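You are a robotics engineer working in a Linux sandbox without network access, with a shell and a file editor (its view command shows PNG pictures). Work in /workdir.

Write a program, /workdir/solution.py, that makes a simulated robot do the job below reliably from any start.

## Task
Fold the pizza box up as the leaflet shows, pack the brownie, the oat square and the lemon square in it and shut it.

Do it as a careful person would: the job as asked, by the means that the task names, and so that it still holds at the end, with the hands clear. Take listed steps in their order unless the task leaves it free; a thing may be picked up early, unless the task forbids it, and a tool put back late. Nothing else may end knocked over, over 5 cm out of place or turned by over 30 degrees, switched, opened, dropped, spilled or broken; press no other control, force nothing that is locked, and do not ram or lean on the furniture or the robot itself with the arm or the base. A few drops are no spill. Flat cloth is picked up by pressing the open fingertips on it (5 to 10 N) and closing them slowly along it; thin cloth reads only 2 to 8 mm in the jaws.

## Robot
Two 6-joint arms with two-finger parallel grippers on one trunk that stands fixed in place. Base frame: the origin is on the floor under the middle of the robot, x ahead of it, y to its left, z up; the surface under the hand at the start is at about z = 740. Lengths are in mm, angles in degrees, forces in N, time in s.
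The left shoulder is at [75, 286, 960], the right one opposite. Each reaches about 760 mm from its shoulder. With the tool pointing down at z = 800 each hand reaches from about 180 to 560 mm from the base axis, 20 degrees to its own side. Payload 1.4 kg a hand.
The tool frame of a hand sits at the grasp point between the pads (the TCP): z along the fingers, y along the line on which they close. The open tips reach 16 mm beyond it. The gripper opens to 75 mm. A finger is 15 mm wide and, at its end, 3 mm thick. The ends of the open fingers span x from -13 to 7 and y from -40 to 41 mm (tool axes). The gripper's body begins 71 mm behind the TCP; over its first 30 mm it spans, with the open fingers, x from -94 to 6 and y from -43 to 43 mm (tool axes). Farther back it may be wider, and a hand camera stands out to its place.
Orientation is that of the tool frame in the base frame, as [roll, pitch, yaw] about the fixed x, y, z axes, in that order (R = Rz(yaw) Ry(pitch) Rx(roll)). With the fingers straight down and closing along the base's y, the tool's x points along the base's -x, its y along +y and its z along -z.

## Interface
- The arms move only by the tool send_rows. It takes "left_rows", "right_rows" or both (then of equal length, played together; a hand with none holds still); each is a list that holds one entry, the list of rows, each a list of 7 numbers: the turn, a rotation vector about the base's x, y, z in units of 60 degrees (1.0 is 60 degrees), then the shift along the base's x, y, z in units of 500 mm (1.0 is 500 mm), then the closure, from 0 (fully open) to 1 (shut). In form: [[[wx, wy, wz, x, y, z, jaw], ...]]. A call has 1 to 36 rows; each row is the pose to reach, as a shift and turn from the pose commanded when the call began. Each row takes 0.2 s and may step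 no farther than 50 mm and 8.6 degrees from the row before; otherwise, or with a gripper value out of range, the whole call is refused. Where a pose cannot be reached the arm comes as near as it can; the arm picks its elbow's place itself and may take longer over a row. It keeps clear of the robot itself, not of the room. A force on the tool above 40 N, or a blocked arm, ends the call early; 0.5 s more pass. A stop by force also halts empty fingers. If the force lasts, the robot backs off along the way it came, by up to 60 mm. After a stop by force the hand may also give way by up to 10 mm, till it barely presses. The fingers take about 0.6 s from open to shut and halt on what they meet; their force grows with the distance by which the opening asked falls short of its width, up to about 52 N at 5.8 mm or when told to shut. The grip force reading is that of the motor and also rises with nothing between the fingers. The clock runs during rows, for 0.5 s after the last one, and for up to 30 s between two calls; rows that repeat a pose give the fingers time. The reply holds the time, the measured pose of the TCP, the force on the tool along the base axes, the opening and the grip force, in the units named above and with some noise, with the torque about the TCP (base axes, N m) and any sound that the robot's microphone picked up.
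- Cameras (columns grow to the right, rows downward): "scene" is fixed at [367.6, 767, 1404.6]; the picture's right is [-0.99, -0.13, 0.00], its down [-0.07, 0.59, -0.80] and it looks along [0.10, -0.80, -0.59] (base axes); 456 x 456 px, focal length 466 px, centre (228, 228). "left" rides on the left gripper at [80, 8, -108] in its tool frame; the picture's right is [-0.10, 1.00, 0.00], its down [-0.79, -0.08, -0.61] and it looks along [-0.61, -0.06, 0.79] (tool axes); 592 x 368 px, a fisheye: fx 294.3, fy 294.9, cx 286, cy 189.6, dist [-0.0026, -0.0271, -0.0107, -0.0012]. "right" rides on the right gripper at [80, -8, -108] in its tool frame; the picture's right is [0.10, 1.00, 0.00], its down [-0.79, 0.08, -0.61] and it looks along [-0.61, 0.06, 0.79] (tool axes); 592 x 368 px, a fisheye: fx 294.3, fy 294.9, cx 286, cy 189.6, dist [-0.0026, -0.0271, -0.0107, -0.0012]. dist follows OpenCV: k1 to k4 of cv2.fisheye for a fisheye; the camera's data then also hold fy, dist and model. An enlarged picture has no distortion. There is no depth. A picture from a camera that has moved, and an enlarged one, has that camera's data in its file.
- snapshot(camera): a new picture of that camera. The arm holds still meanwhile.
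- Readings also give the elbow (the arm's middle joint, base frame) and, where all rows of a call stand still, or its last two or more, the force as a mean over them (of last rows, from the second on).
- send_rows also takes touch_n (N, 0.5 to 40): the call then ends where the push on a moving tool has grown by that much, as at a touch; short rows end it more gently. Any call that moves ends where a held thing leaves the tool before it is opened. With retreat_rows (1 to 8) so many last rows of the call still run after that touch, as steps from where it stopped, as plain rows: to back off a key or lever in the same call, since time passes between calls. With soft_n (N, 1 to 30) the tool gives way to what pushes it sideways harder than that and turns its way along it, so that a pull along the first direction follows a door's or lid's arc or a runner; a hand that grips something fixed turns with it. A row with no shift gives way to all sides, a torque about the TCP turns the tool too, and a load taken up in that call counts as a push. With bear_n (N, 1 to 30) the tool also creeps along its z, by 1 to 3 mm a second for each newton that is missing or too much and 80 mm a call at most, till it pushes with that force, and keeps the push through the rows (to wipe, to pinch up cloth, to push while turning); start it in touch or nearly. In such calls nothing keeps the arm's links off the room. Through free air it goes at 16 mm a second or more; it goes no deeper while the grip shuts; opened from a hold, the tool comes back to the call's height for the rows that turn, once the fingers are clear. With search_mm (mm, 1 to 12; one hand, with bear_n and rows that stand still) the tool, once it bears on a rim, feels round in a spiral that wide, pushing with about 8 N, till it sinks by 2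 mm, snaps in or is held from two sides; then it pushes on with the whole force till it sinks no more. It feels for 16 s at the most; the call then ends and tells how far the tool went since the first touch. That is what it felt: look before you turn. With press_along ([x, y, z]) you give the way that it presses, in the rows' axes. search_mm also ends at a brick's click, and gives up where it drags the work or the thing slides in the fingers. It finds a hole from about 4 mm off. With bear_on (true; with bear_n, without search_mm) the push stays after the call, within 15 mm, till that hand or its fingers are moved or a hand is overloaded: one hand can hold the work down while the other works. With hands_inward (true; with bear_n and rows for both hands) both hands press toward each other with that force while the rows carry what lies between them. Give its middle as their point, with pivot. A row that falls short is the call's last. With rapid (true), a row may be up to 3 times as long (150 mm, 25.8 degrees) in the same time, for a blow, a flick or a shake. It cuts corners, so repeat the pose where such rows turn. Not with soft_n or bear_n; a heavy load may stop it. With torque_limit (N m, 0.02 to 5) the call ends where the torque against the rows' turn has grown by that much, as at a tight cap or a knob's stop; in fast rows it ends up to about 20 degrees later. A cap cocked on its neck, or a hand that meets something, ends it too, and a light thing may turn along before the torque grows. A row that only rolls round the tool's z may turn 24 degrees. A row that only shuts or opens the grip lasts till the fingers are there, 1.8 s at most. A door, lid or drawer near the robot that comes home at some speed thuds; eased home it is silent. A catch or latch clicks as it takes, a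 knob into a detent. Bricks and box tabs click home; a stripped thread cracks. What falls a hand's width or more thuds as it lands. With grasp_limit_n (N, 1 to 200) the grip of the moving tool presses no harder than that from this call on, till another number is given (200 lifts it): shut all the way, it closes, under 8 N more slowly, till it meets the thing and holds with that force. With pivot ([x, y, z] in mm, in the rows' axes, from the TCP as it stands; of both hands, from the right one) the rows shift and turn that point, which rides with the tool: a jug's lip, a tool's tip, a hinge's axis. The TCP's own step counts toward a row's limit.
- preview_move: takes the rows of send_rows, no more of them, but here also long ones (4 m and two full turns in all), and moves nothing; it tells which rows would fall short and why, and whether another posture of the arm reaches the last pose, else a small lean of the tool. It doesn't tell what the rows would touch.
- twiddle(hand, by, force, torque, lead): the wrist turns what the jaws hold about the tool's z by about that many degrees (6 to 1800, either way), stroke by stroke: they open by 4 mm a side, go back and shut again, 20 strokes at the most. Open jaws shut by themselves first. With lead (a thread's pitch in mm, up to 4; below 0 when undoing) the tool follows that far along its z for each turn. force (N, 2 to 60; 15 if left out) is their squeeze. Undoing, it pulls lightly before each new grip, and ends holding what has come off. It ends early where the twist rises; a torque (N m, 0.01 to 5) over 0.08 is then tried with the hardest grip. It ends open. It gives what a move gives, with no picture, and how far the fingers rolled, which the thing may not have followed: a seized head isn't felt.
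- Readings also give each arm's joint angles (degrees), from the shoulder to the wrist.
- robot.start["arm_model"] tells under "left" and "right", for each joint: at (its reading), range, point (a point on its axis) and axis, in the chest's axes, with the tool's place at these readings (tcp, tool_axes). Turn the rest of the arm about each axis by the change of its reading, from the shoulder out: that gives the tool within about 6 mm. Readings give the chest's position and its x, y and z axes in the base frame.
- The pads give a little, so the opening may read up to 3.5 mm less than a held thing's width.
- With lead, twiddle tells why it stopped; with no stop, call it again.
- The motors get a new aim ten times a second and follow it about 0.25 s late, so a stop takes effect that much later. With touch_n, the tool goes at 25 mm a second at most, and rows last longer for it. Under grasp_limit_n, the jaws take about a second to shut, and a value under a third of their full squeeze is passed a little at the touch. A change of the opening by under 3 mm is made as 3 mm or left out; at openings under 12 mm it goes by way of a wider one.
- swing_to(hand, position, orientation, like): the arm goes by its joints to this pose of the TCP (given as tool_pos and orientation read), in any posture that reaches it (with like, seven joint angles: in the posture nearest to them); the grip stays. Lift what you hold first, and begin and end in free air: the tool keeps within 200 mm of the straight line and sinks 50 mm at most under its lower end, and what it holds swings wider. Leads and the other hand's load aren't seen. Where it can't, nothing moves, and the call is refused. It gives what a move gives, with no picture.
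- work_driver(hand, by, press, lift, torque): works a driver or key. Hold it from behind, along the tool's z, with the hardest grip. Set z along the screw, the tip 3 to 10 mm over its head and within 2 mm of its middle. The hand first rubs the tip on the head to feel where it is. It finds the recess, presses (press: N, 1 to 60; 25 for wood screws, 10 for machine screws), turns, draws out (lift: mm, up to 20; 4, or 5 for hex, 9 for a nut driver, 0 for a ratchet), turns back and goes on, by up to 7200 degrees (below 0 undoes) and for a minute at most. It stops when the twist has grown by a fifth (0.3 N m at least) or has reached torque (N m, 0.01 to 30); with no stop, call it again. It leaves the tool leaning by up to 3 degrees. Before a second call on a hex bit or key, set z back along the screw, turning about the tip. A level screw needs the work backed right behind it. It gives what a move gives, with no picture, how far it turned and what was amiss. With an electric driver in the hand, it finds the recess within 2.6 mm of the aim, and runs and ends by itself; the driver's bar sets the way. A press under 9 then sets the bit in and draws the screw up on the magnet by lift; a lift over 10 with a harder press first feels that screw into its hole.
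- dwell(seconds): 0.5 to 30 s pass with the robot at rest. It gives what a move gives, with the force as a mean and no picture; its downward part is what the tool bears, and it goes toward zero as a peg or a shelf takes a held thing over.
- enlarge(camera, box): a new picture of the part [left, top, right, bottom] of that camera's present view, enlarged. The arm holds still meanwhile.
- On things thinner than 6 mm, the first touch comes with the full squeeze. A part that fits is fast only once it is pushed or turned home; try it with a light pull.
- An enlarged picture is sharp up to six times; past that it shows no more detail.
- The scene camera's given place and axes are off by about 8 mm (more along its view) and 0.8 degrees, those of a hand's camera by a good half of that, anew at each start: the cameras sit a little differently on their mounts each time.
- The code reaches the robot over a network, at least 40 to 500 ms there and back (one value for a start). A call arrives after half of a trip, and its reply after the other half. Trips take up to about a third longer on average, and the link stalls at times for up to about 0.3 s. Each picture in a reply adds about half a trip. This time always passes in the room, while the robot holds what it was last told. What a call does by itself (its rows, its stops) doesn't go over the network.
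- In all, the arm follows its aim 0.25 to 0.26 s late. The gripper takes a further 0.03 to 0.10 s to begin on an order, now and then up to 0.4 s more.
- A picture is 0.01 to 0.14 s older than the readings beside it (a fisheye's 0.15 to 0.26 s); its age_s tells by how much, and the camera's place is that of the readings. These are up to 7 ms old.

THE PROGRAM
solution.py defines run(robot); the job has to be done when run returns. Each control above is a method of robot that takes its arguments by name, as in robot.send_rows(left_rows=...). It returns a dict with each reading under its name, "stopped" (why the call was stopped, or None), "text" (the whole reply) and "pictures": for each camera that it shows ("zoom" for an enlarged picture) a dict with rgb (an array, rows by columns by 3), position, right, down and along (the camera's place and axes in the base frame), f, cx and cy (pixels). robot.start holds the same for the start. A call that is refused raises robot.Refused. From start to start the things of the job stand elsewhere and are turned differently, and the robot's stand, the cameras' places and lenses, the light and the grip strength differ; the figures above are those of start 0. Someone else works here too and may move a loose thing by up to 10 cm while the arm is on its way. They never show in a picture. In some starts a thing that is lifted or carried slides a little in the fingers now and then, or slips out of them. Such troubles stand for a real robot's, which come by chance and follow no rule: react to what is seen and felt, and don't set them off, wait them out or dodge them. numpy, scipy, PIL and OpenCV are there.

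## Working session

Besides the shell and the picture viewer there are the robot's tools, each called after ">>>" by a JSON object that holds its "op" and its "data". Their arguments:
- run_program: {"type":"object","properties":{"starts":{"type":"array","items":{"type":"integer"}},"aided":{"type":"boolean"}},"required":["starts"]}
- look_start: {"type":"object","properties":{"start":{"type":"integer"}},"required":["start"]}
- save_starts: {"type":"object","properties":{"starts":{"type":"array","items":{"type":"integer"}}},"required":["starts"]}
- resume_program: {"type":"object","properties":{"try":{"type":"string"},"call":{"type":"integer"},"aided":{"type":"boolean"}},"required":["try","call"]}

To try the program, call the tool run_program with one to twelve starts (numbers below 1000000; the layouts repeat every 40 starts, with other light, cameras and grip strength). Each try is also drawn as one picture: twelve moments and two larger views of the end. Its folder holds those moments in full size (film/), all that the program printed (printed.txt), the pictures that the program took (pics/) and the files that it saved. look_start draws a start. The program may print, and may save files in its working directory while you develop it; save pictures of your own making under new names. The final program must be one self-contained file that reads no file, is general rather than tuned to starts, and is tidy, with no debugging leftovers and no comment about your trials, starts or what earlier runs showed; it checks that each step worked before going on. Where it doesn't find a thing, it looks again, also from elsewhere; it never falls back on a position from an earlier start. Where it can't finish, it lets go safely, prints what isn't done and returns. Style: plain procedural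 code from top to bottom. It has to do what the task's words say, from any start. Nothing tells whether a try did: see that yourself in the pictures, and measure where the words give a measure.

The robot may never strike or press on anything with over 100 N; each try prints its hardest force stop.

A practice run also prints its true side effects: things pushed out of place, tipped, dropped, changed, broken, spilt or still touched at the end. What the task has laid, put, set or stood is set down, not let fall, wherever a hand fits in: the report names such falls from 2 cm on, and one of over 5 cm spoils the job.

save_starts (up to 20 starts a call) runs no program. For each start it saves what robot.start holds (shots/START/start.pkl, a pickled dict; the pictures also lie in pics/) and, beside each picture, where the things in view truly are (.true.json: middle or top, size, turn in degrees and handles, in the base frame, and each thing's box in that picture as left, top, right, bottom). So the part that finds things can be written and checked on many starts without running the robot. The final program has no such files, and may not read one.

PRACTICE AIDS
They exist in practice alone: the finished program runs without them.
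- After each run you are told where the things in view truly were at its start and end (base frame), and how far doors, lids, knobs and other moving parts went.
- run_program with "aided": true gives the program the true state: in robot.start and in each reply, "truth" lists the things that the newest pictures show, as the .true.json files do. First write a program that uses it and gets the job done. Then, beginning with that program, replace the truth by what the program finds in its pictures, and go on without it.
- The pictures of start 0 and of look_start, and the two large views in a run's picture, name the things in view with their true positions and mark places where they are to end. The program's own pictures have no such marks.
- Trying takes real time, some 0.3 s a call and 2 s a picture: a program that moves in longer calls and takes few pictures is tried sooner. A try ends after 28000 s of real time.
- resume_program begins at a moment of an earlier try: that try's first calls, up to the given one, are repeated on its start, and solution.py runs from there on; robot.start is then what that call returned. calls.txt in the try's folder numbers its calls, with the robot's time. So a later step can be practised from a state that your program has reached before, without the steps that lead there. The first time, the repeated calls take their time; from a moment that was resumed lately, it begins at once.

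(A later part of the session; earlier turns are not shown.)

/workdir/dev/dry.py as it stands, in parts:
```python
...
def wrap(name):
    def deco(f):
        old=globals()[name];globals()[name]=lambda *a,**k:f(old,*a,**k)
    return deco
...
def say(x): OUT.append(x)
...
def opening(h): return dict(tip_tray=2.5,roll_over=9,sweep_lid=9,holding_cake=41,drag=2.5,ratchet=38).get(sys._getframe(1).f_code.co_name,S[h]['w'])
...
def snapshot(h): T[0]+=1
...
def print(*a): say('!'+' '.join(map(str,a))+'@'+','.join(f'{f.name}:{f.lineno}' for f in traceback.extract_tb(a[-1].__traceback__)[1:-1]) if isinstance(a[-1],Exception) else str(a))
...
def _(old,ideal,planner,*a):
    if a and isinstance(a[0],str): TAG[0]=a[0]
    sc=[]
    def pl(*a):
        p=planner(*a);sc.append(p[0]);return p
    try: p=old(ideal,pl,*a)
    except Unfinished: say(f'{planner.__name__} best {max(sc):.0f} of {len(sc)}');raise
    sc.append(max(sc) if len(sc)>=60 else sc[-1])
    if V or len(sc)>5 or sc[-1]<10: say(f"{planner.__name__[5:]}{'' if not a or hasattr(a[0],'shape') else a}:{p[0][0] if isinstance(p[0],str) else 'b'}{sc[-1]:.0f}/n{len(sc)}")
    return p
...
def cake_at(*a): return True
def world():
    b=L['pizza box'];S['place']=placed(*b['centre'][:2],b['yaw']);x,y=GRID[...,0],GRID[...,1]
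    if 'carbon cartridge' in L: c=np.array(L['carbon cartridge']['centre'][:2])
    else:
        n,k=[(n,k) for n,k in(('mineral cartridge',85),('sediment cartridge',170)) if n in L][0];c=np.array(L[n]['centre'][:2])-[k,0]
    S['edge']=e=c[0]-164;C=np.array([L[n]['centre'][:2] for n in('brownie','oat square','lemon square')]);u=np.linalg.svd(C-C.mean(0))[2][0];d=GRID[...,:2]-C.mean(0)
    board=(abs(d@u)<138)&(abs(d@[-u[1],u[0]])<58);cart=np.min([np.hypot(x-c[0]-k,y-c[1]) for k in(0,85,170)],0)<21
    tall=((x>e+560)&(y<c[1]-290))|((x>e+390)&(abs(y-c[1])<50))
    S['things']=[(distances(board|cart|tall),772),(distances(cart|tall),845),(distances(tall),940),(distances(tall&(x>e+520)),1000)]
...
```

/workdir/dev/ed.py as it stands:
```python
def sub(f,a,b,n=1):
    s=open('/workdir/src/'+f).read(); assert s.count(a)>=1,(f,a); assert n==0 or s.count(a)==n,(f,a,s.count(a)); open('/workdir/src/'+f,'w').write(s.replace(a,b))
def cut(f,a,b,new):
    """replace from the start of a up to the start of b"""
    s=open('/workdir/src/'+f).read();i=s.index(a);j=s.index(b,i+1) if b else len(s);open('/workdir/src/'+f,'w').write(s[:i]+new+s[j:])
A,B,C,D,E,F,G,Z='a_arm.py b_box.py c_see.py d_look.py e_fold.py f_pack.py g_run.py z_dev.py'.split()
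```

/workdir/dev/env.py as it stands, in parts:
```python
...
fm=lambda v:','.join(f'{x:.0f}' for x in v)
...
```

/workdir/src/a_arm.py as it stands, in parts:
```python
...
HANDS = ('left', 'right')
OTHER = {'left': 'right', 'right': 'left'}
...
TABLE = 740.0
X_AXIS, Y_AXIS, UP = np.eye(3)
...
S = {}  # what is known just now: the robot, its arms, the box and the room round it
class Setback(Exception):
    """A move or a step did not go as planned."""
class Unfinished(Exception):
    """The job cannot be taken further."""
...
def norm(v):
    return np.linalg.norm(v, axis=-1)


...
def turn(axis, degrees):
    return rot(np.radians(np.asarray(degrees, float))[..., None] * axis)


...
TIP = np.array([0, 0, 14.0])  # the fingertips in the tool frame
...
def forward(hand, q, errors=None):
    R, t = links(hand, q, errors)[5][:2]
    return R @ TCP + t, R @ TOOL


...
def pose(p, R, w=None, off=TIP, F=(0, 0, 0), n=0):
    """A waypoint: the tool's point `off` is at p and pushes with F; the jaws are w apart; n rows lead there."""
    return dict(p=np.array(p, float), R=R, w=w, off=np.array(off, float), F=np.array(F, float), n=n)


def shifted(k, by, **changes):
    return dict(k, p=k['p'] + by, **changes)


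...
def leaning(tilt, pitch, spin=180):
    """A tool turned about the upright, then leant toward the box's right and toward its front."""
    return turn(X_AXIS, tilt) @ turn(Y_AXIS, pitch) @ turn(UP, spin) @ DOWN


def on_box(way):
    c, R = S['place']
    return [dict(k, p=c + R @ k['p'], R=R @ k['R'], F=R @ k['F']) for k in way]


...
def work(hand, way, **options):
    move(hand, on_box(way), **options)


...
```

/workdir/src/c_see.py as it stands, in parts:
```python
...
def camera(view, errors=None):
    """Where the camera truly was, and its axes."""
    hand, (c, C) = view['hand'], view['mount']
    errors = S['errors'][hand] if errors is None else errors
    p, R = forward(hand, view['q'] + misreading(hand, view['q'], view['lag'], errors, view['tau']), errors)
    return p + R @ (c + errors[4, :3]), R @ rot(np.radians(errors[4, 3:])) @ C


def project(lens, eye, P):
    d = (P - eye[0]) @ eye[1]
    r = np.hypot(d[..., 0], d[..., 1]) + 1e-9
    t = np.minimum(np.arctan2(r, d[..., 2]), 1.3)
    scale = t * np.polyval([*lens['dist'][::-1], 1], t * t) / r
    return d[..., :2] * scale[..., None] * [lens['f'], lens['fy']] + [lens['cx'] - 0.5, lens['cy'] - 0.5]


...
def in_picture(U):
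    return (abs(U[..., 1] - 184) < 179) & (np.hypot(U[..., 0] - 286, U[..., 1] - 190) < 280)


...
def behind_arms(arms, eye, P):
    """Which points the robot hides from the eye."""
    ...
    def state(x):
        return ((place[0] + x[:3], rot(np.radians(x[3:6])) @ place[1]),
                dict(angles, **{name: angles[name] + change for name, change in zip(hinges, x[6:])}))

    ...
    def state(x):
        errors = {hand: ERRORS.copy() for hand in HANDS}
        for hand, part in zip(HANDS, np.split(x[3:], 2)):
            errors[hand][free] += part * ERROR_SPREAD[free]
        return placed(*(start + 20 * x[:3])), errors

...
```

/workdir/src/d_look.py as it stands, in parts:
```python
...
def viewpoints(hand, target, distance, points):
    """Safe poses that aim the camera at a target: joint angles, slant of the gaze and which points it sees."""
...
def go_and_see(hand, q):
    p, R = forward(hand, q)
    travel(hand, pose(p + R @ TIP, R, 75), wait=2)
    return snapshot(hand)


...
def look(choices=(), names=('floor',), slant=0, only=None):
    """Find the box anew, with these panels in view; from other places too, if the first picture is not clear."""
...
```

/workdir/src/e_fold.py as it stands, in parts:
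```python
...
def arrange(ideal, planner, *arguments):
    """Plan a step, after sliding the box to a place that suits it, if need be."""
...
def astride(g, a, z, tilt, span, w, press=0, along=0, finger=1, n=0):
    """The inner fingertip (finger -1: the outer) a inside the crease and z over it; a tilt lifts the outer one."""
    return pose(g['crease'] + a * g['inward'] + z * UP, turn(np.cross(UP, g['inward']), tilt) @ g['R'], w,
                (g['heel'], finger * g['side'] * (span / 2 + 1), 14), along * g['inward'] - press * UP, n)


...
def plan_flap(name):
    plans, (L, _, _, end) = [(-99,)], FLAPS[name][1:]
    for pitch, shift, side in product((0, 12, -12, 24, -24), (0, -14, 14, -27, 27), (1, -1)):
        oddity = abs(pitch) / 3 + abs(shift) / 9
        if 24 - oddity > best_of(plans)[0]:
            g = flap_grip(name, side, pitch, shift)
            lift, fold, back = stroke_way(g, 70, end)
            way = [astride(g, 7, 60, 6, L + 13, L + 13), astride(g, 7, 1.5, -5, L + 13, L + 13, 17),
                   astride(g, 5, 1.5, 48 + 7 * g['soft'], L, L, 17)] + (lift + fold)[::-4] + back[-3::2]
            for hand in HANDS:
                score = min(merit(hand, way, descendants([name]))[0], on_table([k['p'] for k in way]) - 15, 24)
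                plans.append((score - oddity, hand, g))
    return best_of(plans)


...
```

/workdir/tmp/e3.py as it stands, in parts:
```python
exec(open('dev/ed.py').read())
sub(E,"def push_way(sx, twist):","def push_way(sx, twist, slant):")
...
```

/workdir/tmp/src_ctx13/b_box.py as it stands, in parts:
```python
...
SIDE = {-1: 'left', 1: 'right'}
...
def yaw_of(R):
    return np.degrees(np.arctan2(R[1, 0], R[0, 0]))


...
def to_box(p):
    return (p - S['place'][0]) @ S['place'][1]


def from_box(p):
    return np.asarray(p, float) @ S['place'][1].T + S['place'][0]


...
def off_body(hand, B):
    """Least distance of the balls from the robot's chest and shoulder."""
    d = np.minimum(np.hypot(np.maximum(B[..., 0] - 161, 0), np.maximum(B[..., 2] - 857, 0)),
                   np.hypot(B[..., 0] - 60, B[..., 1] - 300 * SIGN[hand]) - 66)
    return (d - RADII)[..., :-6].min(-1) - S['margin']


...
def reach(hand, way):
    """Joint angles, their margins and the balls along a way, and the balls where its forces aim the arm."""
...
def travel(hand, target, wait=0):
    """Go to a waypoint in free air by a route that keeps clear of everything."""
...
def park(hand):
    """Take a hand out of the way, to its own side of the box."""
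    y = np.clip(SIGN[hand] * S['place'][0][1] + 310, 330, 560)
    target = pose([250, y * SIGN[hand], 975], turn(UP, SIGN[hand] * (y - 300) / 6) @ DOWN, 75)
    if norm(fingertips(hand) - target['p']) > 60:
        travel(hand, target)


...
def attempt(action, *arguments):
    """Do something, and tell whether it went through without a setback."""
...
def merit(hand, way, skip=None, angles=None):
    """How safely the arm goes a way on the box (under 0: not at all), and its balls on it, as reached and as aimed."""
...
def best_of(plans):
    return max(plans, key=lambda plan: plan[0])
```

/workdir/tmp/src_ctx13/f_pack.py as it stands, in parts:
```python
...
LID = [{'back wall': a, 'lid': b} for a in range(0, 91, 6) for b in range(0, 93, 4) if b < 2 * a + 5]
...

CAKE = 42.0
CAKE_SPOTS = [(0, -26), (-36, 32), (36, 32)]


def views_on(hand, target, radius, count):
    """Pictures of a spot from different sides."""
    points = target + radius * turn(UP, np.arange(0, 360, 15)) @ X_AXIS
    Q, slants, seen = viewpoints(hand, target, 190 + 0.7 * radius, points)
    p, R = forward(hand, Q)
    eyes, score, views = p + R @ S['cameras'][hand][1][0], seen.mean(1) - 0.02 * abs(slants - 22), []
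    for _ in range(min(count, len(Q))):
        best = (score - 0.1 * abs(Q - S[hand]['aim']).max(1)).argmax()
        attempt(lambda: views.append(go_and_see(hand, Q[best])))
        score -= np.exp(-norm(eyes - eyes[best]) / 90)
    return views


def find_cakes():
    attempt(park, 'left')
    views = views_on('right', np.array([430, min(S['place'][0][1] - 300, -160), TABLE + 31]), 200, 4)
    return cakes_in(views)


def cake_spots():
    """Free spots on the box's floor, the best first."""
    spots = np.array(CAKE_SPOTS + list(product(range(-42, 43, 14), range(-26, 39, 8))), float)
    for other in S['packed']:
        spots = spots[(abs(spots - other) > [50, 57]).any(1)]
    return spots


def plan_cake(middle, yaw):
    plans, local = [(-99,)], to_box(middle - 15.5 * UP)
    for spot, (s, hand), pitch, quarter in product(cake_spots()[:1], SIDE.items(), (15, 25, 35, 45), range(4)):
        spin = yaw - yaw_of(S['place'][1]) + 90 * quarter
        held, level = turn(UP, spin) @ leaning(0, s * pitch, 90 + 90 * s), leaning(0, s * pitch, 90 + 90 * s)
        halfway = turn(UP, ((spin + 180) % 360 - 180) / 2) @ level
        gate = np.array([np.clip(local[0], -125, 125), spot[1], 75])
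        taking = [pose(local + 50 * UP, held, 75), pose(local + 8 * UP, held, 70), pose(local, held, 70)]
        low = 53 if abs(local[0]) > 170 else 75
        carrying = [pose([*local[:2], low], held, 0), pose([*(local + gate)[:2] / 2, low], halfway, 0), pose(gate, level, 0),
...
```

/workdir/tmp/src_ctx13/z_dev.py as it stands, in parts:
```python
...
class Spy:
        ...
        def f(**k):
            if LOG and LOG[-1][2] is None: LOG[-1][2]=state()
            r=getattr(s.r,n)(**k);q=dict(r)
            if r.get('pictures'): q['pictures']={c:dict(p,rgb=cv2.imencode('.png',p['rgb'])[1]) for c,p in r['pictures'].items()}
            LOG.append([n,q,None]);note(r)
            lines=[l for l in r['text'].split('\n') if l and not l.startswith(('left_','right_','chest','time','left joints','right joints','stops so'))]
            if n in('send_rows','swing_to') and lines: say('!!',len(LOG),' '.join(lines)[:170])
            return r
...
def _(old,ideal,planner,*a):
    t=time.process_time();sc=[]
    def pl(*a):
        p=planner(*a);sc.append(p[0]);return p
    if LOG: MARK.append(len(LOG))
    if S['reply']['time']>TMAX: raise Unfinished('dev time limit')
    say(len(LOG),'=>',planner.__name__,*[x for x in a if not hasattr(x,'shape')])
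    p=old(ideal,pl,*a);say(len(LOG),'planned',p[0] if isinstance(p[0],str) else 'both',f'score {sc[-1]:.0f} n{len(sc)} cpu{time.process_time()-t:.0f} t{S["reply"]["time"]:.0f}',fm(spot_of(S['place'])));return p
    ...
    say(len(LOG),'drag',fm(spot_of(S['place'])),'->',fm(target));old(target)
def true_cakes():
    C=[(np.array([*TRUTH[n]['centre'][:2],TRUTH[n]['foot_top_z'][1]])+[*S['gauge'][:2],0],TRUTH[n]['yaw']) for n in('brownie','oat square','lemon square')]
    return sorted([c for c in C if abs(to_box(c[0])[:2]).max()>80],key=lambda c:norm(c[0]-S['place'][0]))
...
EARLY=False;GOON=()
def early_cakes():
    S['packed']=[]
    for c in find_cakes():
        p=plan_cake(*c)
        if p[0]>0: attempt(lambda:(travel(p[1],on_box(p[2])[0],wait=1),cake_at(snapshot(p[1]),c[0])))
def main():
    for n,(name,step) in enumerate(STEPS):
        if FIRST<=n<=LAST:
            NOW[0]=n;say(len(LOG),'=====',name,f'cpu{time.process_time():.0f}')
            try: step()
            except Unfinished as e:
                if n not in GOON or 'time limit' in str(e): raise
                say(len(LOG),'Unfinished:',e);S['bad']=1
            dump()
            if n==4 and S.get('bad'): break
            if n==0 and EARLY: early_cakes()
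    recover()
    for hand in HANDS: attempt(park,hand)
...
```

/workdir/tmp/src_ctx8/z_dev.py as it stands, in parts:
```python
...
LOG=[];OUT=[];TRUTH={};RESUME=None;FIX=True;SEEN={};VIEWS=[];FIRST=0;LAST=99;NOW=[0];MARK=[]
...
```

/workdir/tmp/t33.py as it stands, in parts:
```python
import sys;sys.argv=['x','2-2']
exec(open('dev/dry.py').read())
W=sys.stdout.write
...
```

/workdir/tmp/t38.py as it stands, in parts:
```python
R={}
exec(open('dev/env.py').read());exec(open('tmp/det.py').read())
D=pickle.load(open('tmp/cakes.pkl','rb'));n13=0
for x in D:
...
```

```bash
cd /workdir; cp -r src tmp/src_ctx14a; cat > tmp/e1.py <<'EOF'
exec(open('dev/ed.py').read())
cut(F,"CAKE = 42.0",None,'''CAKE = 42.0
CAKE_SPOTS = [(0, -26), (-36, 32), (36, 32)]
CAKE_BLUES = {'brownie': (-0.29, 0.14), 'oat square': (-0.57, -0.21), 'lemon square': (-1.24, -0.49)}


def squareness(view, P):
    """For each turn, how much each point of a level grid looks like the middle of a cake's top; and whether it is seen.

    Such a top is mottled, has the colour of one of the cakes, and has four straight edges round it.
    """
    eye = camera(view)
    U = project(view['lens'], eye, P)
    tint = cv2.remap(view['tint'], U.astype('f4'), None, cv2.INTER_LINEAR).astype('f4')
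    seen = in_picture(U) & ~behind_arms(view['arms'], eye[0], P.reshape(-1, 3)).reshape(U.shape[:2])
    seen = cv2.blur(seen.astype('f4'), (27, 27)) > 0.9
    shades = cv2.GaussianBlur(tint[..., :2] + tint[..., 2:], (0, 0), 1)
    xx, xy, yy = (cv2.Sobel(shades, -1, a, 2 - a) / 4 for a in range(3))
    specks = cv2.blur(np.clip((-(xx + yy) / 2 - 1.2 * np.hypot((xx - yy) / 2, xy)) / 0.005 - 0.7, 0, 1).max(2), (11, 11))
    mottle = np.prod([np.roll(specks, shift, (0, 1)) for shift in product((-5, 5), repeat=2)], 0) ** 0.25
    red, blue = cv2.split(cv2.blur(tint[..., :2], (4, 4)))
    even = np.max([cv2.blur(((red > 0.22) & (low < blue) & (blue < high)).astype('f4'), (21, 21))
                   for low, high in CAKE_BLUES.values()], 0)
    inside = cv2.blur(cv2.dilate(np.clip(6 * even - 4.3, 0, 1) * np.clip(10 * mottle, 0, 1), np.ones((5, 5))), (5, 5))
    scores, middle = [], (len(P) - 1) / 2
    for yaw in range(0, 90, 6):
        M, sides = cv2.getRotationMatrix2D((middle, middle), -yaw, 1), 1
        turned = cv2.warpAffine(tint * np.float32([2, 1.5, 1]), M, seen.shape, borderMode=cv2.BORDER_REPLICATE)
        slopes = [(v * v).sum(2) for v in np.gradient(turned, axis=(0, 1))]
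        for axis, kernel in enumerate(((22, 2), (2, 22))):
            change = cv2.blur(np.maximum(slopes[axis] - 5 * slopes[1 - axis], 0) / (sum(slopes) + 0.015 ** 2), kernel) + 0.03
            sides = sides * np.roll(change, 15, axis) * np.roll(change, -15, axis)
        scores.append(cv2.warpAffine(sides ** 0.25, M, seen.shape, flags=cv2.INTER_LINEAR | cv2.WARP_INVERSE_MAP))
    return seen * inside * np.array(scores), seen


def cakes_in(views, middle, radius, heights):
    """The cakes round a spot whose tops are at one of these heights: the middle of each top and its turn, surest first."""
    axis, scores, found = np.arange(-radius, radius + 1, 1.5), [], []
    P = np.array([np.dstack(np.meshgrid(middle[0] + axis, middle[1] + axis, [TABLE + z], indexing='ij')) for z in heights])
    if not views:
        return []
    for level in P:
        score, seen = (sum(part) for part in zip(*[squareness(view, level) for view in views]))
        scores.append(score / np.maximum(seen, min(len(views), 1.5)))
    yaws, scores = 6 * np.argmax(scores, 1), np.max(scores, 1)
    while scores.max() > 0.3:
        best = np.unravel_index(scores.argmax(), scores.shape)
        found.append((P[best], yaws[best]))
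        scores[norm((P - P[best])[..., :2]) < 36] = 0
    return found


def views_on(hand, target, radius, count):
    """Pictures of a spot from different sides."""
    points = target + radius * turn(UP, np.arange(0, 360, 15)) @ X_AXIS
    attempt(park, OTHER[hand])
    Q, slants, seen = viewpoints(hand, target, 190 + 0.7 * radius, points)
    p, R = forward(hand, Q)
    eyes, score, views = p + R @ S['cameras'][hand][1][0], seen.mean(1) - 0.02 * abs(slants - 22), []
    for _ in range(min(count, len(Q))):
        best = (score - 0.1 * abs(Q - S[hand]['aim']).max(1)).argmax()
        attempt(lambda: views.append(go_and_see(hand, Q[best])))
        score -= np.exp(-norm(eyes - eyes[best]) / 90)
    return views


def in_box(p):
    return abs(to_box(p)[:2]).max() < 75


def loose_cakes(offset):
    """The cakes on the board or on the table, to the right of the box."""
    middle = np.array([430, min(S['place'][0][1] - 300, -160), TABLE + 31]) + offset
    cakes = cakes_in(views_on('right', middle, 200 - norm(offset) / 2, 4), middle, 290, (31, 19))
    return [cake for cake in cakes if not in_box(cake[0])]


def packed_cakes(hand):
    """Where the cakes are that can be seen in the box, on its floor or on one another."""
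    cakes = cakes_in(views_on(hand, from_box([0, 0, 22]), 60, 2), S['place'][0], 110, (22, 41))
    return [to_box(p)[:2] for p, _ in cakes if in_box(p)]


def cake_spot():
    """A free spot on the box's floor or, if there is none, on top of another cake."""
    spots = np.array(CAKE_SPOTS + list(product(range(-42, 43, 14), range(-26, 39, 8))), float)
    for other in S['packed'][:2]:
        spots = spots[(abs(spots - other) > [50, 53]).any(1)]
    return (spots[0], 5.5) if len(spots) else (np.clip(S['packed'][0], [-42, -26], [42, 38]), 24.5)


def plan_cake(cake, cakes):
    plans, local, (spot, z) = [(-99,)], to_box(cake[0] - 15.5 * UP), cake_spot()
    others = np.array([to_box(p) for p, _ in cakes if p is not cake[0]] + [999 * UP])
    for (s, hand), pitch, quarter in product(SIDE.items(), (15, 25, 35, 45), range(4)):
        spin, level = cake[1] - yaw_of(S['place'][1]) + 90 * quarter, leaning(0, s * pitch, 90 + 90 * s)
        held, halfway = turn(UP, spin) @ level, turn(UP, ((spin + 180) % 360 - 180) / 2) @ level
        gate, low = np.array([np.clip(local[0], -125, 125), spot[1], 75]), 53 if abs(local[0]) > 170 else 75
        taking = [pose(local + 50 * UP, held, 75), pose(local + 8 * UP, held, 70), pose(local, held, 70)]
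        carrying = [pose([*local[:2], low], held, 0), pose([*(local + gate)[:2] / 2, low], halfway, 0), pose(gate, level, 0),
                    pose([*spot, 73], level, 0), pose([*spot, z + 10], level, 0), pose([*spot, z], level, 0, n=3)]
        way = [shifted(k, (47.5 - local[2]) * UP) for k in taking] + [shifted(k, 8 * UP, w=CAKE) for k in carrying]
        Q, margin, _, aimed = reach(hand, on_box(taking + carrying))
        gap = min(norm(others - local - 15.5 * UP - 38 * side * held[:, 1]).min() for side in SIDE) - 30
        score = min(4 * margin.min(), 2 * off_body(hand, aimed).min(), 3 * gap, merit(hand, way, ())[0], 30)
        plans.append((score - 99 * (abs(np.diff(Q[:, 5])).max() > 2) - abs(pitch - 22) / 5 - 2 * abs(Q[0, 5] - Q[-1, 5]),
                      hand, cake, taking, carrying))
    return best_of(plans)


def holding_cake(hand):
    return CAKE - 6 < opening(hand) < CAKE + 7


def carry_cake(hand, cake, taking, carrying):
    """Take a cake with a light grip and set it down in the box. If the way there is barred, set it down where it was."""
    park(OTHER[hand])
    travel(hand, on_box(taking)[0], wait=1)
    shifts = [(p - cake[0]) @ S['place'][1] for p, yaw in cakes_in([snapshot(hand)], cake[0], 60, [cake[0][2] - TABLE])
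              if norm(p - cake[0]) < 14 and abs((yaw - cake[1] + 45) % 90 - 45) < 15]
    if not shifts and all(norm(p - cake[0]) > 8 for p in S['doubted']):
        S['doubted'].append(cake[0])
        raise Setback('the cake has moved')
    taking = [shifted(k, sum(shifts)) for k in taking]
    work(hand, taking[1:])
    work(hand, [dict(taking[-1], w=0, n=2)], grasp_limit_n=4, wait=6)
    try:
        for way in ([dict(taking[0], w=0)], carrying[:-2], carrying[-2:]):
            if not holding_cake(hand):
                raise Setback('no cake is in the jaws')
            work(hand, way)
    except Setback:
        if holding_cake(hand):
            p, R = forward(hand, S[hand]['aim'])
            work(hand, [pose([*to_box(p + R @ TIP)[:2], 75], S['place'][1].T @ R, 0), shifted(taking[0], 10 * UP, w=0),
                        dict(taking[-1], w=0)])
        raise
    S['packed'].insert(0, carrying[-1]['p'][:2])
    work(hand, [dict(carrying[-1], w=55, n=3), dict(carrying[-3], w=55)])


def pack_cakes(ideal):
    S['packed'], S['doubted'], seen = [], [], []
    for n, offset in enumerate(np.array([(0, 0, 0), (0, 0, 0), (-110, 90, 0), (0, 0, 0), (130, 0, 0), (-60, -130, 0)] * 2)):
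        cakes = loose_cakes(offset)[:3 - len(seen)]
        cakes.sort(key=lambda cake: norm(cake[0] - S['place'][0]))
        look([LID], slant=25)
        if not cakes and len(S['packed']) >= 3 and n > 1:
            return
        for i, cake in enumerate(cakes):
            if not attempt(carry_cake, *arrange(ideal, plan_cake, cake, cakes[i:])):
                break
        seen = packed_cakes(HANDS[n % 2 - 1])
        if len(seen) >= 3:
            return look([LID], slant=25)
        S['packed'] = seen + [p for p in S['packed'] if all(norm(p - other) > 25 for other in seen)]
    raise Unfinished('only %d of the cakes are seen in the box' % len(seen))


''')
sub(E,"astride(g, 5, 1.5, 48 + 7 * g['soft'], L, L, 17)]","astride(g, 5, 1.5, 48 + 2 * g['soft'], L, L, 17)]")
EOF
python3 tmp/e1.py
cat > tmp/t40.py <<'EOF'
exec(open('dev/env.py').read())
D=pickle.load(open('tmp/cakes.pkl','rb'));print(D[0].keys(),len(D),set(x['kind'] for x in D))
for x in D:
    S['errors']=x['errors'];S['place']=x['place']
    for v in x['views']: v['tint']=v['tint'].astype('f4')
    t=time.process_time();n=len(x['views']);C=x['cakes']
    if x['kind']=='cakes':
        if n==4: F=[c for c in cakes_in(x['views'],[430,min(S['place'][0][1]-300,-160)],290,(31,19)) if not in_box(c[0])];T=[c for c in C.values() if not in_box(c[0])]
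        else: F=[c for c in cakes_in(x['views'],S['place'][0],110,(22,41)) if in_box(c[0])];T=[c for c in C.values() if in_box(c[0])]
    else:
        at=x['at'];F=[c for c in cakes_in(x['views'],at,60,[at[2]-TABLE]) if norm(c[0]-at)<14];T=[c for c in C.values() if norm(c[0]-at)<14]
    o=[]
    for c,yaw in T:
        m=[f for f in F if norm((f[0]-c)[:2])<12]
        o.append('MISS' if not m else f"{norm((m[0][0]-c)[:2]):.0f}/{m[0][0][2]-c[2]:.0f}/{abs((m[0][1]-yaw+45)%90-45):.0f}")
    print(x['run'][2:].replace('_start','/'),n,*o,*['FALSE'+fm(f[0]) for f in F if all(norm((f[0]-c)[:2])>12 for c,_ in T)],end=' | ')
EOF
timeout 500 python3 tmp/t40.py | cut -c1-5000
```

```text
dict_keys(['run', 'kind', 'views', 'cakes', 'at', 'place', 'angles', 'errors']) 79 {'cakes', 'cake'}
1/1 4 5/0/0 6/0/4 7/0/1 | 1/1 1 3/0/1 | 1/1 1 3/0/4 | 1/1 1 4/0/0 | 1/10 4 4/0/1 4/0/1 4/0/2 | 1/10 1 3/0/2 | 1/10 1 3/0/1 | 1/10 1 3/0/1 | 1/20 4 3/0/1 3/0/1 4/0/2 | 1/20 1 2/0/1 | 1/20 1 3/0/1 | 1/20 1 5/0/2 | 1/20 4 5/0/1 4/0/1 5/0/2 | 1/20 1 | 1/20 4 4/0/1 4/0/1 5/0/2 | 1/20 1 2/0/1 | 1/20 1 4/0/1 | 1/20 1 3/0/2 | 1/20 2 2/0/4 3/0/3 3/0/2 | 1/24 4 4/0/2 4/0/0 4/0/3 | 1/24 1 5/0/0 | 1/27 4 4/0/3 6/0/1 6/0/2 | 1/27 1 4/0/3 | 1/27 1 5/0/1 | 1/27 1 5/0/2 | 1/3 4 5/0/2 5/0/2 MISS FALSE520,18,759 | 1/3 1 3/0/1 | 1/3 1 3/0/4 | 1/3 1 5/0/2 | 1/3 4 6/0/2 4/0/2 2/0/1 | 1/3 1 3/0/1 | 1/34 4 5/0/3 6/0/1 5/0/4 | 1/34 1 3/0/3 | 1/34 1 6/0/1 | 1/34 1 5/0/4 | 1/36 4 3/0/0 4/0/4 3/0/1 | 1/36 1 4/0/1 | 1/36 1 3/0/2 | 1/36 1 2/0/0 | 1/39 4 11/0/3 8/0/1 8/0/4 | 1/39 1 6/0/2 | 1/6 4 3/0/2 3/0/0 4/0/3 | 1/6 1 4/0/3 | 1/6 1 4/0/2 | 0/13 4 4/0/5 4/0/3 4/0/0 | 0/13 1 3/0/3 | 0/13 1 4/0/1 | 0/13 1 MISS | 0/13 4 4/0/0 | 0/13 1 MISS | 0/13 4 4/0/6 | 0/13 1 MISS | 0/13 4 5/0/0 | 0/13 1 MISS | 0/13 4 4/0/0 | 0/13 1 MISS |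 0/13 4 5/0/0 | 0/13 1 MISS | 0/13 4 4/0/0 | 0/13 1 MISS | 0/13 4 5/0/0 | 0/13 1 MISS | 0/34 4 4/0/3 6/0/1 6/0/4 | 0/34 1 5/0/3 | 0/34 1 6/0/1 | 0/34 1 5/0/3 | 0/34 2 3/0/2 2/0/2 2/0/2 | 0/36 4 5/0/0 4/0/2 5/0/1 | 0/36 1 3/0/1 | 0/36 1 6/0/2 | 0/36 1 4/0/0 | 0/36 4 6/0/0 | 0/36 1 6/0/6 | 0/36 2 2/0/2 1/0/1 2/0/0 | 0/39 4 3/0/3 5/0/1 4/0/2 | 0/39 1 4/0/3 | 0/39 1 5/0/1 | 0/39 1 0/0/4 | 0/39 2 2/0/1 1/0/1 3/0/1 | 
```

```bash
cd /workdir; cat > tmp/e2.py <<'EOF'
exec(open('dev/ed.py').read())
cut(Z,"def true_cakes():","def main():","""@wrap('cakes_in')
def _(old,views,middle,radius,heights):
    F=old(views,middle,radius,heights);VIEWS.append(dict(kind='cakes',calls=[v['call'] for v in views],args=(middle,radius,heights),state=state(),truth=dict(TRUTH)))
    say(len(LOG),'cakes',len(views),*[fm([*p,y]) for p,y in F],'| true',*[fm([*TRUTH[n]['centre'][:2],TRUTH[n]['foot_top_z'][1],TRUTH[n]['yaw']%90]) for n in CAKE_BLUES if n in TRUTH]);return F
GOON=()
""")
sub(Z,"            if n==0 and EARLY: early_cakes()\n","")
sub(Z,"*[x for x in a if not hasattr(x,'shape')]","*[x for x in a if isinstance(x,(str,int))]")
s=open('dev/dry.py').read()
i=s.index('def cakes_in');j=s.index('def world')
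s=s[:i]+"""def cakes_in(v,m,r,h):
    C=sorted([(np.array([*L[n]['centre'][:2],771.]),L[n]['yaw']) for n in('brownie','oat square','lemon square')],key=lambda c:norm(c[0]-S['place'][0]))
    return [(from_box([*p,22]),0) for p in S['packed']] if r==110 else C[len(S['packed']):]
"""+s[j:]
s=s.replace("hasattr(a[0],'shape')","isinstance(a[0],tuple)")
open('dev/dry.py','w').write(s)
EOF
python3 tmp/e2.py; (timeout 280 python3 dev/dry.py 6-6 13 39 0 5 9 | cut -c1-600) & (timeout 280 python3 dev/dry.py -v 4-4 2 8 | cut -c1-600); wait; grep -n "=====" runs/070_start39/out.txt; sed -n '/===== shutting/,$p' runs/070_start39/out.txt | cut -c1-230 | head -60
```

```text
[2] 385,136,-58 e225 |4 drag>255,136,-90 flap('lid flap',):l19/n3 flap('lid flap',):l19/n2 flap('lid flap',):l19/n2 flap('lid flap',):l19/n2 flap('lid flap',):l19/n2 flap('lid flap',):l19/n2 flap('right lid wing',):l17/n2 flap('right lid wing',):l17/n2 flap('right lid wing',):l17/n2 flap('right lid wing',):l17/n2 flap('left lid wing',):l17/n2 flap('left lid wing',):l17/n2 flap('left lid wing',):l17/n2 flap('left lid wing',):l17/n2 t427 cpu8
[8] 405,111,-84 e225 |4 drag>255,130,-90 flap('lid flap',):l17/n4 flap('lid flap',):l17/n2 flap('lid flap',):l17/n2 flap('lid flap',):l17/n2 flap('lid flap',):l17/n2 flap('lid flap',):l17/n2 flap('right lid wing',):l17/n2 flap('right lid wing',):l17/n2 flap('right lid wing',):l17/n2 flap('right lid wing',):l17/n2 flap('left lid wing',):l17/n2 flap('left lid wing',):l17/n2 flap('left lid wing',):l17/n2 flap('left lid wing',):l17/n2 t427 cpu10
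[13] 309,126,-96 e125 |6 ?pack_cakes.carry_cake:r room-6 apart377 ?pack_cakes.carry_cake:r room-6 apart404 drag>365,126,-90 drag>365,141,-90 drag>365,126,-90 drag>365,141,-90 drag>365,126,-90 plan_cake best -37 of 301 UNFINISHED the arms do not reach the box t127 cpu35
[39] 373,243,-79 e175 |6 ?pack_cakes.carry_cake:l room-6 apart197 ?pack_cakes.carry_cake:l room-6 apart205 ?pack_cakes.carry_cake:l room-6 apart242 ?pack_cakes.carry_cake:l room-6 apart256 ?pack_cakes.carry_cake:l room-9 apart207 ?pack_cakes.carry_cake:l room-9 apart215 t105 cpu3
[0] 409,74,-52 e275 |6 ?pack_cakes.carry_cake:r room-6 apart525 ?pack_cakes.carry_cake:r room-6 apart525 drag>375,74,-90 !Setback: the cake has moved@ ?pack_cakes.carry_cake:r room-6 apart515 ?pack_cakes.carry_cake:r room-6 apart516 ?pack_cakes.carry_cake:r room-6 apart516 ?pack_cakes.carry_cake:r room-6 apart517 t168 cpu5
[5] 356,114,-95 e225 |6 ?pack_cakes.carry_cake:r room-6 apart484 ?pack_cakes.carry_cake:r room-6 apart492 ?pack_cakes.carry_cake:r room-6 apart514 ?pack_cakes.carry_cake:r room-6 apart514 ?pack_cakes.carry_cake:r room-6 apart531 ?pack_cakes.carry_cake:r room-6 apart531 t99 cpu2
[9] 440,198,-76 e175 |6 ?pack_cakes.carry_cake:l room-6 apart245 ?pack_cakes.carry_cake:l room-6 apart252 ?pack_cakes.carry_cake:l room-6 apart154 ?pack_cakes.carry_cake:l room-6 apart166 ?pack_cakes.carry_cake:l room-6 apart107 ?pack_cakes.carry_cake:l room-6 apart123 t101 cpu2
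1:0 ===== finding the box cpu1
3:46 ===== folding the sides up cpu26
89:133 ===== folding the ears in cpu41
218:283 ===== locking the front wall cpu89
297:372 ===== creasing the lid's wings and flap cpu129
436:517 ===== raising the back wall and the lid cpu160
457:540 ===== packing the cakes cpu166
481:580 ===== shutting the lid cpu171
580 ===== shutting the lid cpu171
580 => plan_wings
580 planned both score 26 n1 cpu1 t1495 375,177,-101
583 glance l ok before 2,0,-0 after 2,0,-0
585 glance r ok before 2,0,-0 after 2,0,-0
586   . l -102,188,122 e-1,2,-2 F0,1,-1 w36.0 r 105,189,121 e-0,0,-2 F-1,1,-2 w36.0 | 370,185,-101 
587   . l -88,188,122 e-1,-0,-6 F0,0,-0 w36.0 r 91,189,121 e1,3,-0 F-0,-0,0 w36.0 | 370,185,-102 
588   . l -83,186,124 e-6,1,-4 F2,0,-0 w35.8 r 84,186,124 e8,3,-3 F-2,-1,1 w35.8 | 370,185,-101 
589   . l -79,184,125 e-12,0,-4 F4,0,-0 w35.5 r 79,184,125 e10,4,-2 F-5,-0,-0 w35.5 | 371,186,-101 
590   . l -77,184,126 e-6,-3,-4 F7,0,-0 w35.4 r 77,184,126 e0,3,1 F-7,-1,1 w35.4 | 371,187,-100 bw40 lf92
591   . l -74,184,126 e1,1,2 F8,-0,1 w36.3 r 74,184,126 e-4,-3,2 F-6,-2,3 w36.3 | 366,195,-104 t1 bw42 l9 lf86
592   . l -72,184,126 e12,1,2 F6,-0,1 w36.0 r 72,184,126 e-21,-18,19 F-4,0,0 w35.8 | 351,201,-112 t9 l6 lf82
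592 PRINT Setback: a pose is beyond the left arm
593   . l -62,175,200 e-5,3,-8 F-0,-2,1 w56.2 | 381,225,-113 t4 bw46 l10 lf62
594   . r 62,173,207 e-1,-0,2 F1,0,-0 w56.0 | 385,224,-113 bw37 lf84
597 look BAD l q0.25 d126,-61,-3 iw96/91 bw90/37 l37/11 lf103/84 llw58/58 rlw58/52 | 385,224,-113 
597 => plan_wings
597 drag 389,216,-113 -> 365,150,-90
599 glance l ok before 0,0,0 after -2,-1,0
600   . l -77,0,29 e-1,0,2 F-1,-0,-6 w2.1 | 385,224,-113 
601   . l -0,-26,29 e-4,-1,2 F1,1,-4 w2.1 | 359,162,-90 
602   . l -1,-26,83 e1,-0,-1 F0,0,4 w30.1 | 359,162,-90 
604 look l q0.67 d-3,0,-0 iw96/91 | 359,162,-90 
604 planned both score 27 n3 cpu4 t1552 360,154,-90
607 glance l ok before -3,0,-0 after -3,0,-0
609 glance r ok before -3,0,-0 after -3,0,-0
610   . l -102,183,126 e-1,-4,-3 F1,1,-1 w35.5 r 104,184,125 e2,1,-0 F-2,2,-3 w36.0 | 359,162,-90 
611   . l -88,183,126 e-1,-1,-1 F1,2,-3 w35.5 r 90,184,125 e2,5,1 F-1,1,-2 w36.0 | 359,162,-90 
612   . l -83,181,127 e-1,-2,-4 F1,-1,1 w35.7 r 84,182,127 e0,3,1 F-2,0,-1 w36.2 | 359,162,-90 llw66 rlw62
613   . l -79,180,129 e-0,-1,-4 F2,-1,1 w35.8 r 79,180,129 e-1,1,0 F-4,0,-1 w36.3 | 359,163,-90 llw72 rlw73
614   . l -77,179,129 e-4,-2,-6 F3,-1,2 w35.8 r 77,179,129 e-2,3,3 F-4,-0,1 w36.3 | 359,164,-90 llw78
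615   . l -74,179,129 e-2,-3,-4 F4,-1,3 w35.8 r 74,179,129 e-2,0,3 F-4,-1,2 w36.3 | 360,164,-90 llw87 rlw84
616   . l -72,179,129 e-2,-2,-5 F5,-1,2 w35.8 r 72,179,129 e-1,-1,1 F-5,-1,2 w36.3 | 360,164,-90 llw93 rlw93
617   . l -72,179,129 e-2,0,-3 F5,-0,2 w35.8 r 72,179,129 e-1,-1,1 F-5,-1,2 w36.2 | 360,164,-90 
618   . l -72,163,139 e-2,1,-1 F5,-0,2 w35.8 r 72,163,139 e-3,-2,1 F-8,0,-1 w36.3 | 359,164,-90 bw44 llw95 l14 rlw99
619   . l -72,140,149 e-2,3,-1 F5,-1,2 w35.8 r 72,140,149 e-4,-3,3 F-9,1,-2 w36.3 | 359,164,-90 bw50 l17 rlw101
620   . l -72,117,154 e-3,1,-1 F5,-1,0 w36.0 r 72,117,154 e-4,-5,2 F-8,1,-3 w36.2 | 359,164,-90 bw54 l24
621   . l -72,93,156 e-3,1,-1 F4,-2,0 w36.0 r 72,93,156 e-6,-4,3 F-7,1,-3 w36.2 | 358,164,-90 bw60 l28 rlw104
622   . l -72,67,155 e-3,0,-3 F5,-0,-1 w44.2 r 72,67,155 e-3,-6,-1 F-7,1,-4 w43.5 | 356,163,-90 bw68 rbe88 rlw99
623   . l -72,43,149 e-2,0,-3 F7,0,-3 w65.0 r 72,43,149 e-4,-5,-1 F-5,-0,-2 w61.1 | 352,163,-90 bw74 l30 rlw101
624   . l -72,18,140 e-1,2,-1 F5,-0,-2 w65.0 r 72,18,140 e-2,-5,-2 F-5,-1,-1 w66.4 | 353,162,-90 llw96 l34
625   . l -72,-3,127 e1,-3,-1 F7,-0,-4 w65.0 r 72,-3,127 e-1,-10,-5 F-3,-1,1 w66.4 | 353,161,-90 llw98 l40 rlw104
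626   . l -72,-15,110 e2,-5,-1 F6,-0,-3 w65.0 r 72,-15,110 e1,-13,-8 F-2,-1,2 w66.4 | 354,161,-90 l53 rlw103
627   . l -72,-25,92 e4,-6,-0 F1,-1,1 w46.6 r 72,-25,92 e3,-13,-11 F-3,-0,1 w60.6 | 355,159,-90 llw93 l65 rlw98
!! 628 stopped in row 4 (right hand): the held thing left the tool; the commanded pose is now the measured one
629   . l -72,-31,72 e-2,-5,-8 F4,-0,-0 w26.9 r 72,-31,72 e4,-12,-9 F-4,0,-1 w33.0 | 357,161,-90 llw88 l74 rlw91
630   . l -72,-31,72 e-2,-5,-8 F5,-0,-0 w26.9 r 72,-31,72 e4,-13,-9 F-4,0,-1 w33.0 | 357,161,-89 
631   . l -131,-31,109 e2,-0,2 F-2,-0,1 w26.7 r 131,-42,107 e-3,0,2 F4,-1,2 w32.8 | 357,163,-89 rlw87
636 look l q0.80 d-3,-2,-0 iw96/91 bw89/89 l74/73 llw91/88 rlw91/87 | 357,163,-89 bw89
636 => plan_press
636 planned right score 20 n1 cpu1 t1610 358,153,-90
638 glance l ok before -3,-2,-0 after -3,-2,-0
639   . l -14,-25,84 e1,-2,-0 F1,-0,-5 w0.0 | 357,163,-89 
640   . l -14,-25,84 e1,-2,-0 F1,-0,-5 w0.0 | 357,163,-89 
642   . r 10,-66,75 e2,-4,0 F-2,5,-4 w0.0 | 357,163,-89 l77 lf82
643   . l -14,-28,68 e1,9,13 F4,-1,-16 w0.0 | 357,163,-89 l80 lf78
644   . l -14,-28,68 e1,9,12 F4,-1,-19 w0.0 | 357,163,-89 
645   . r 10,-103,117 e0,1,-3 F2,-3,5 w0.2 | 357,163,-89 lf76
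647   . l -14,-28,138 e-0,2,-0 F-0,-0,0 w0.0 | 357,163,-89 l85 lf49
649 look l q0.75 d-6,1,1 iw96/91 bw85/89 l89/85 lf83/49 llw91/88 rlw91/87 | 357,163,-89 rbe90
```

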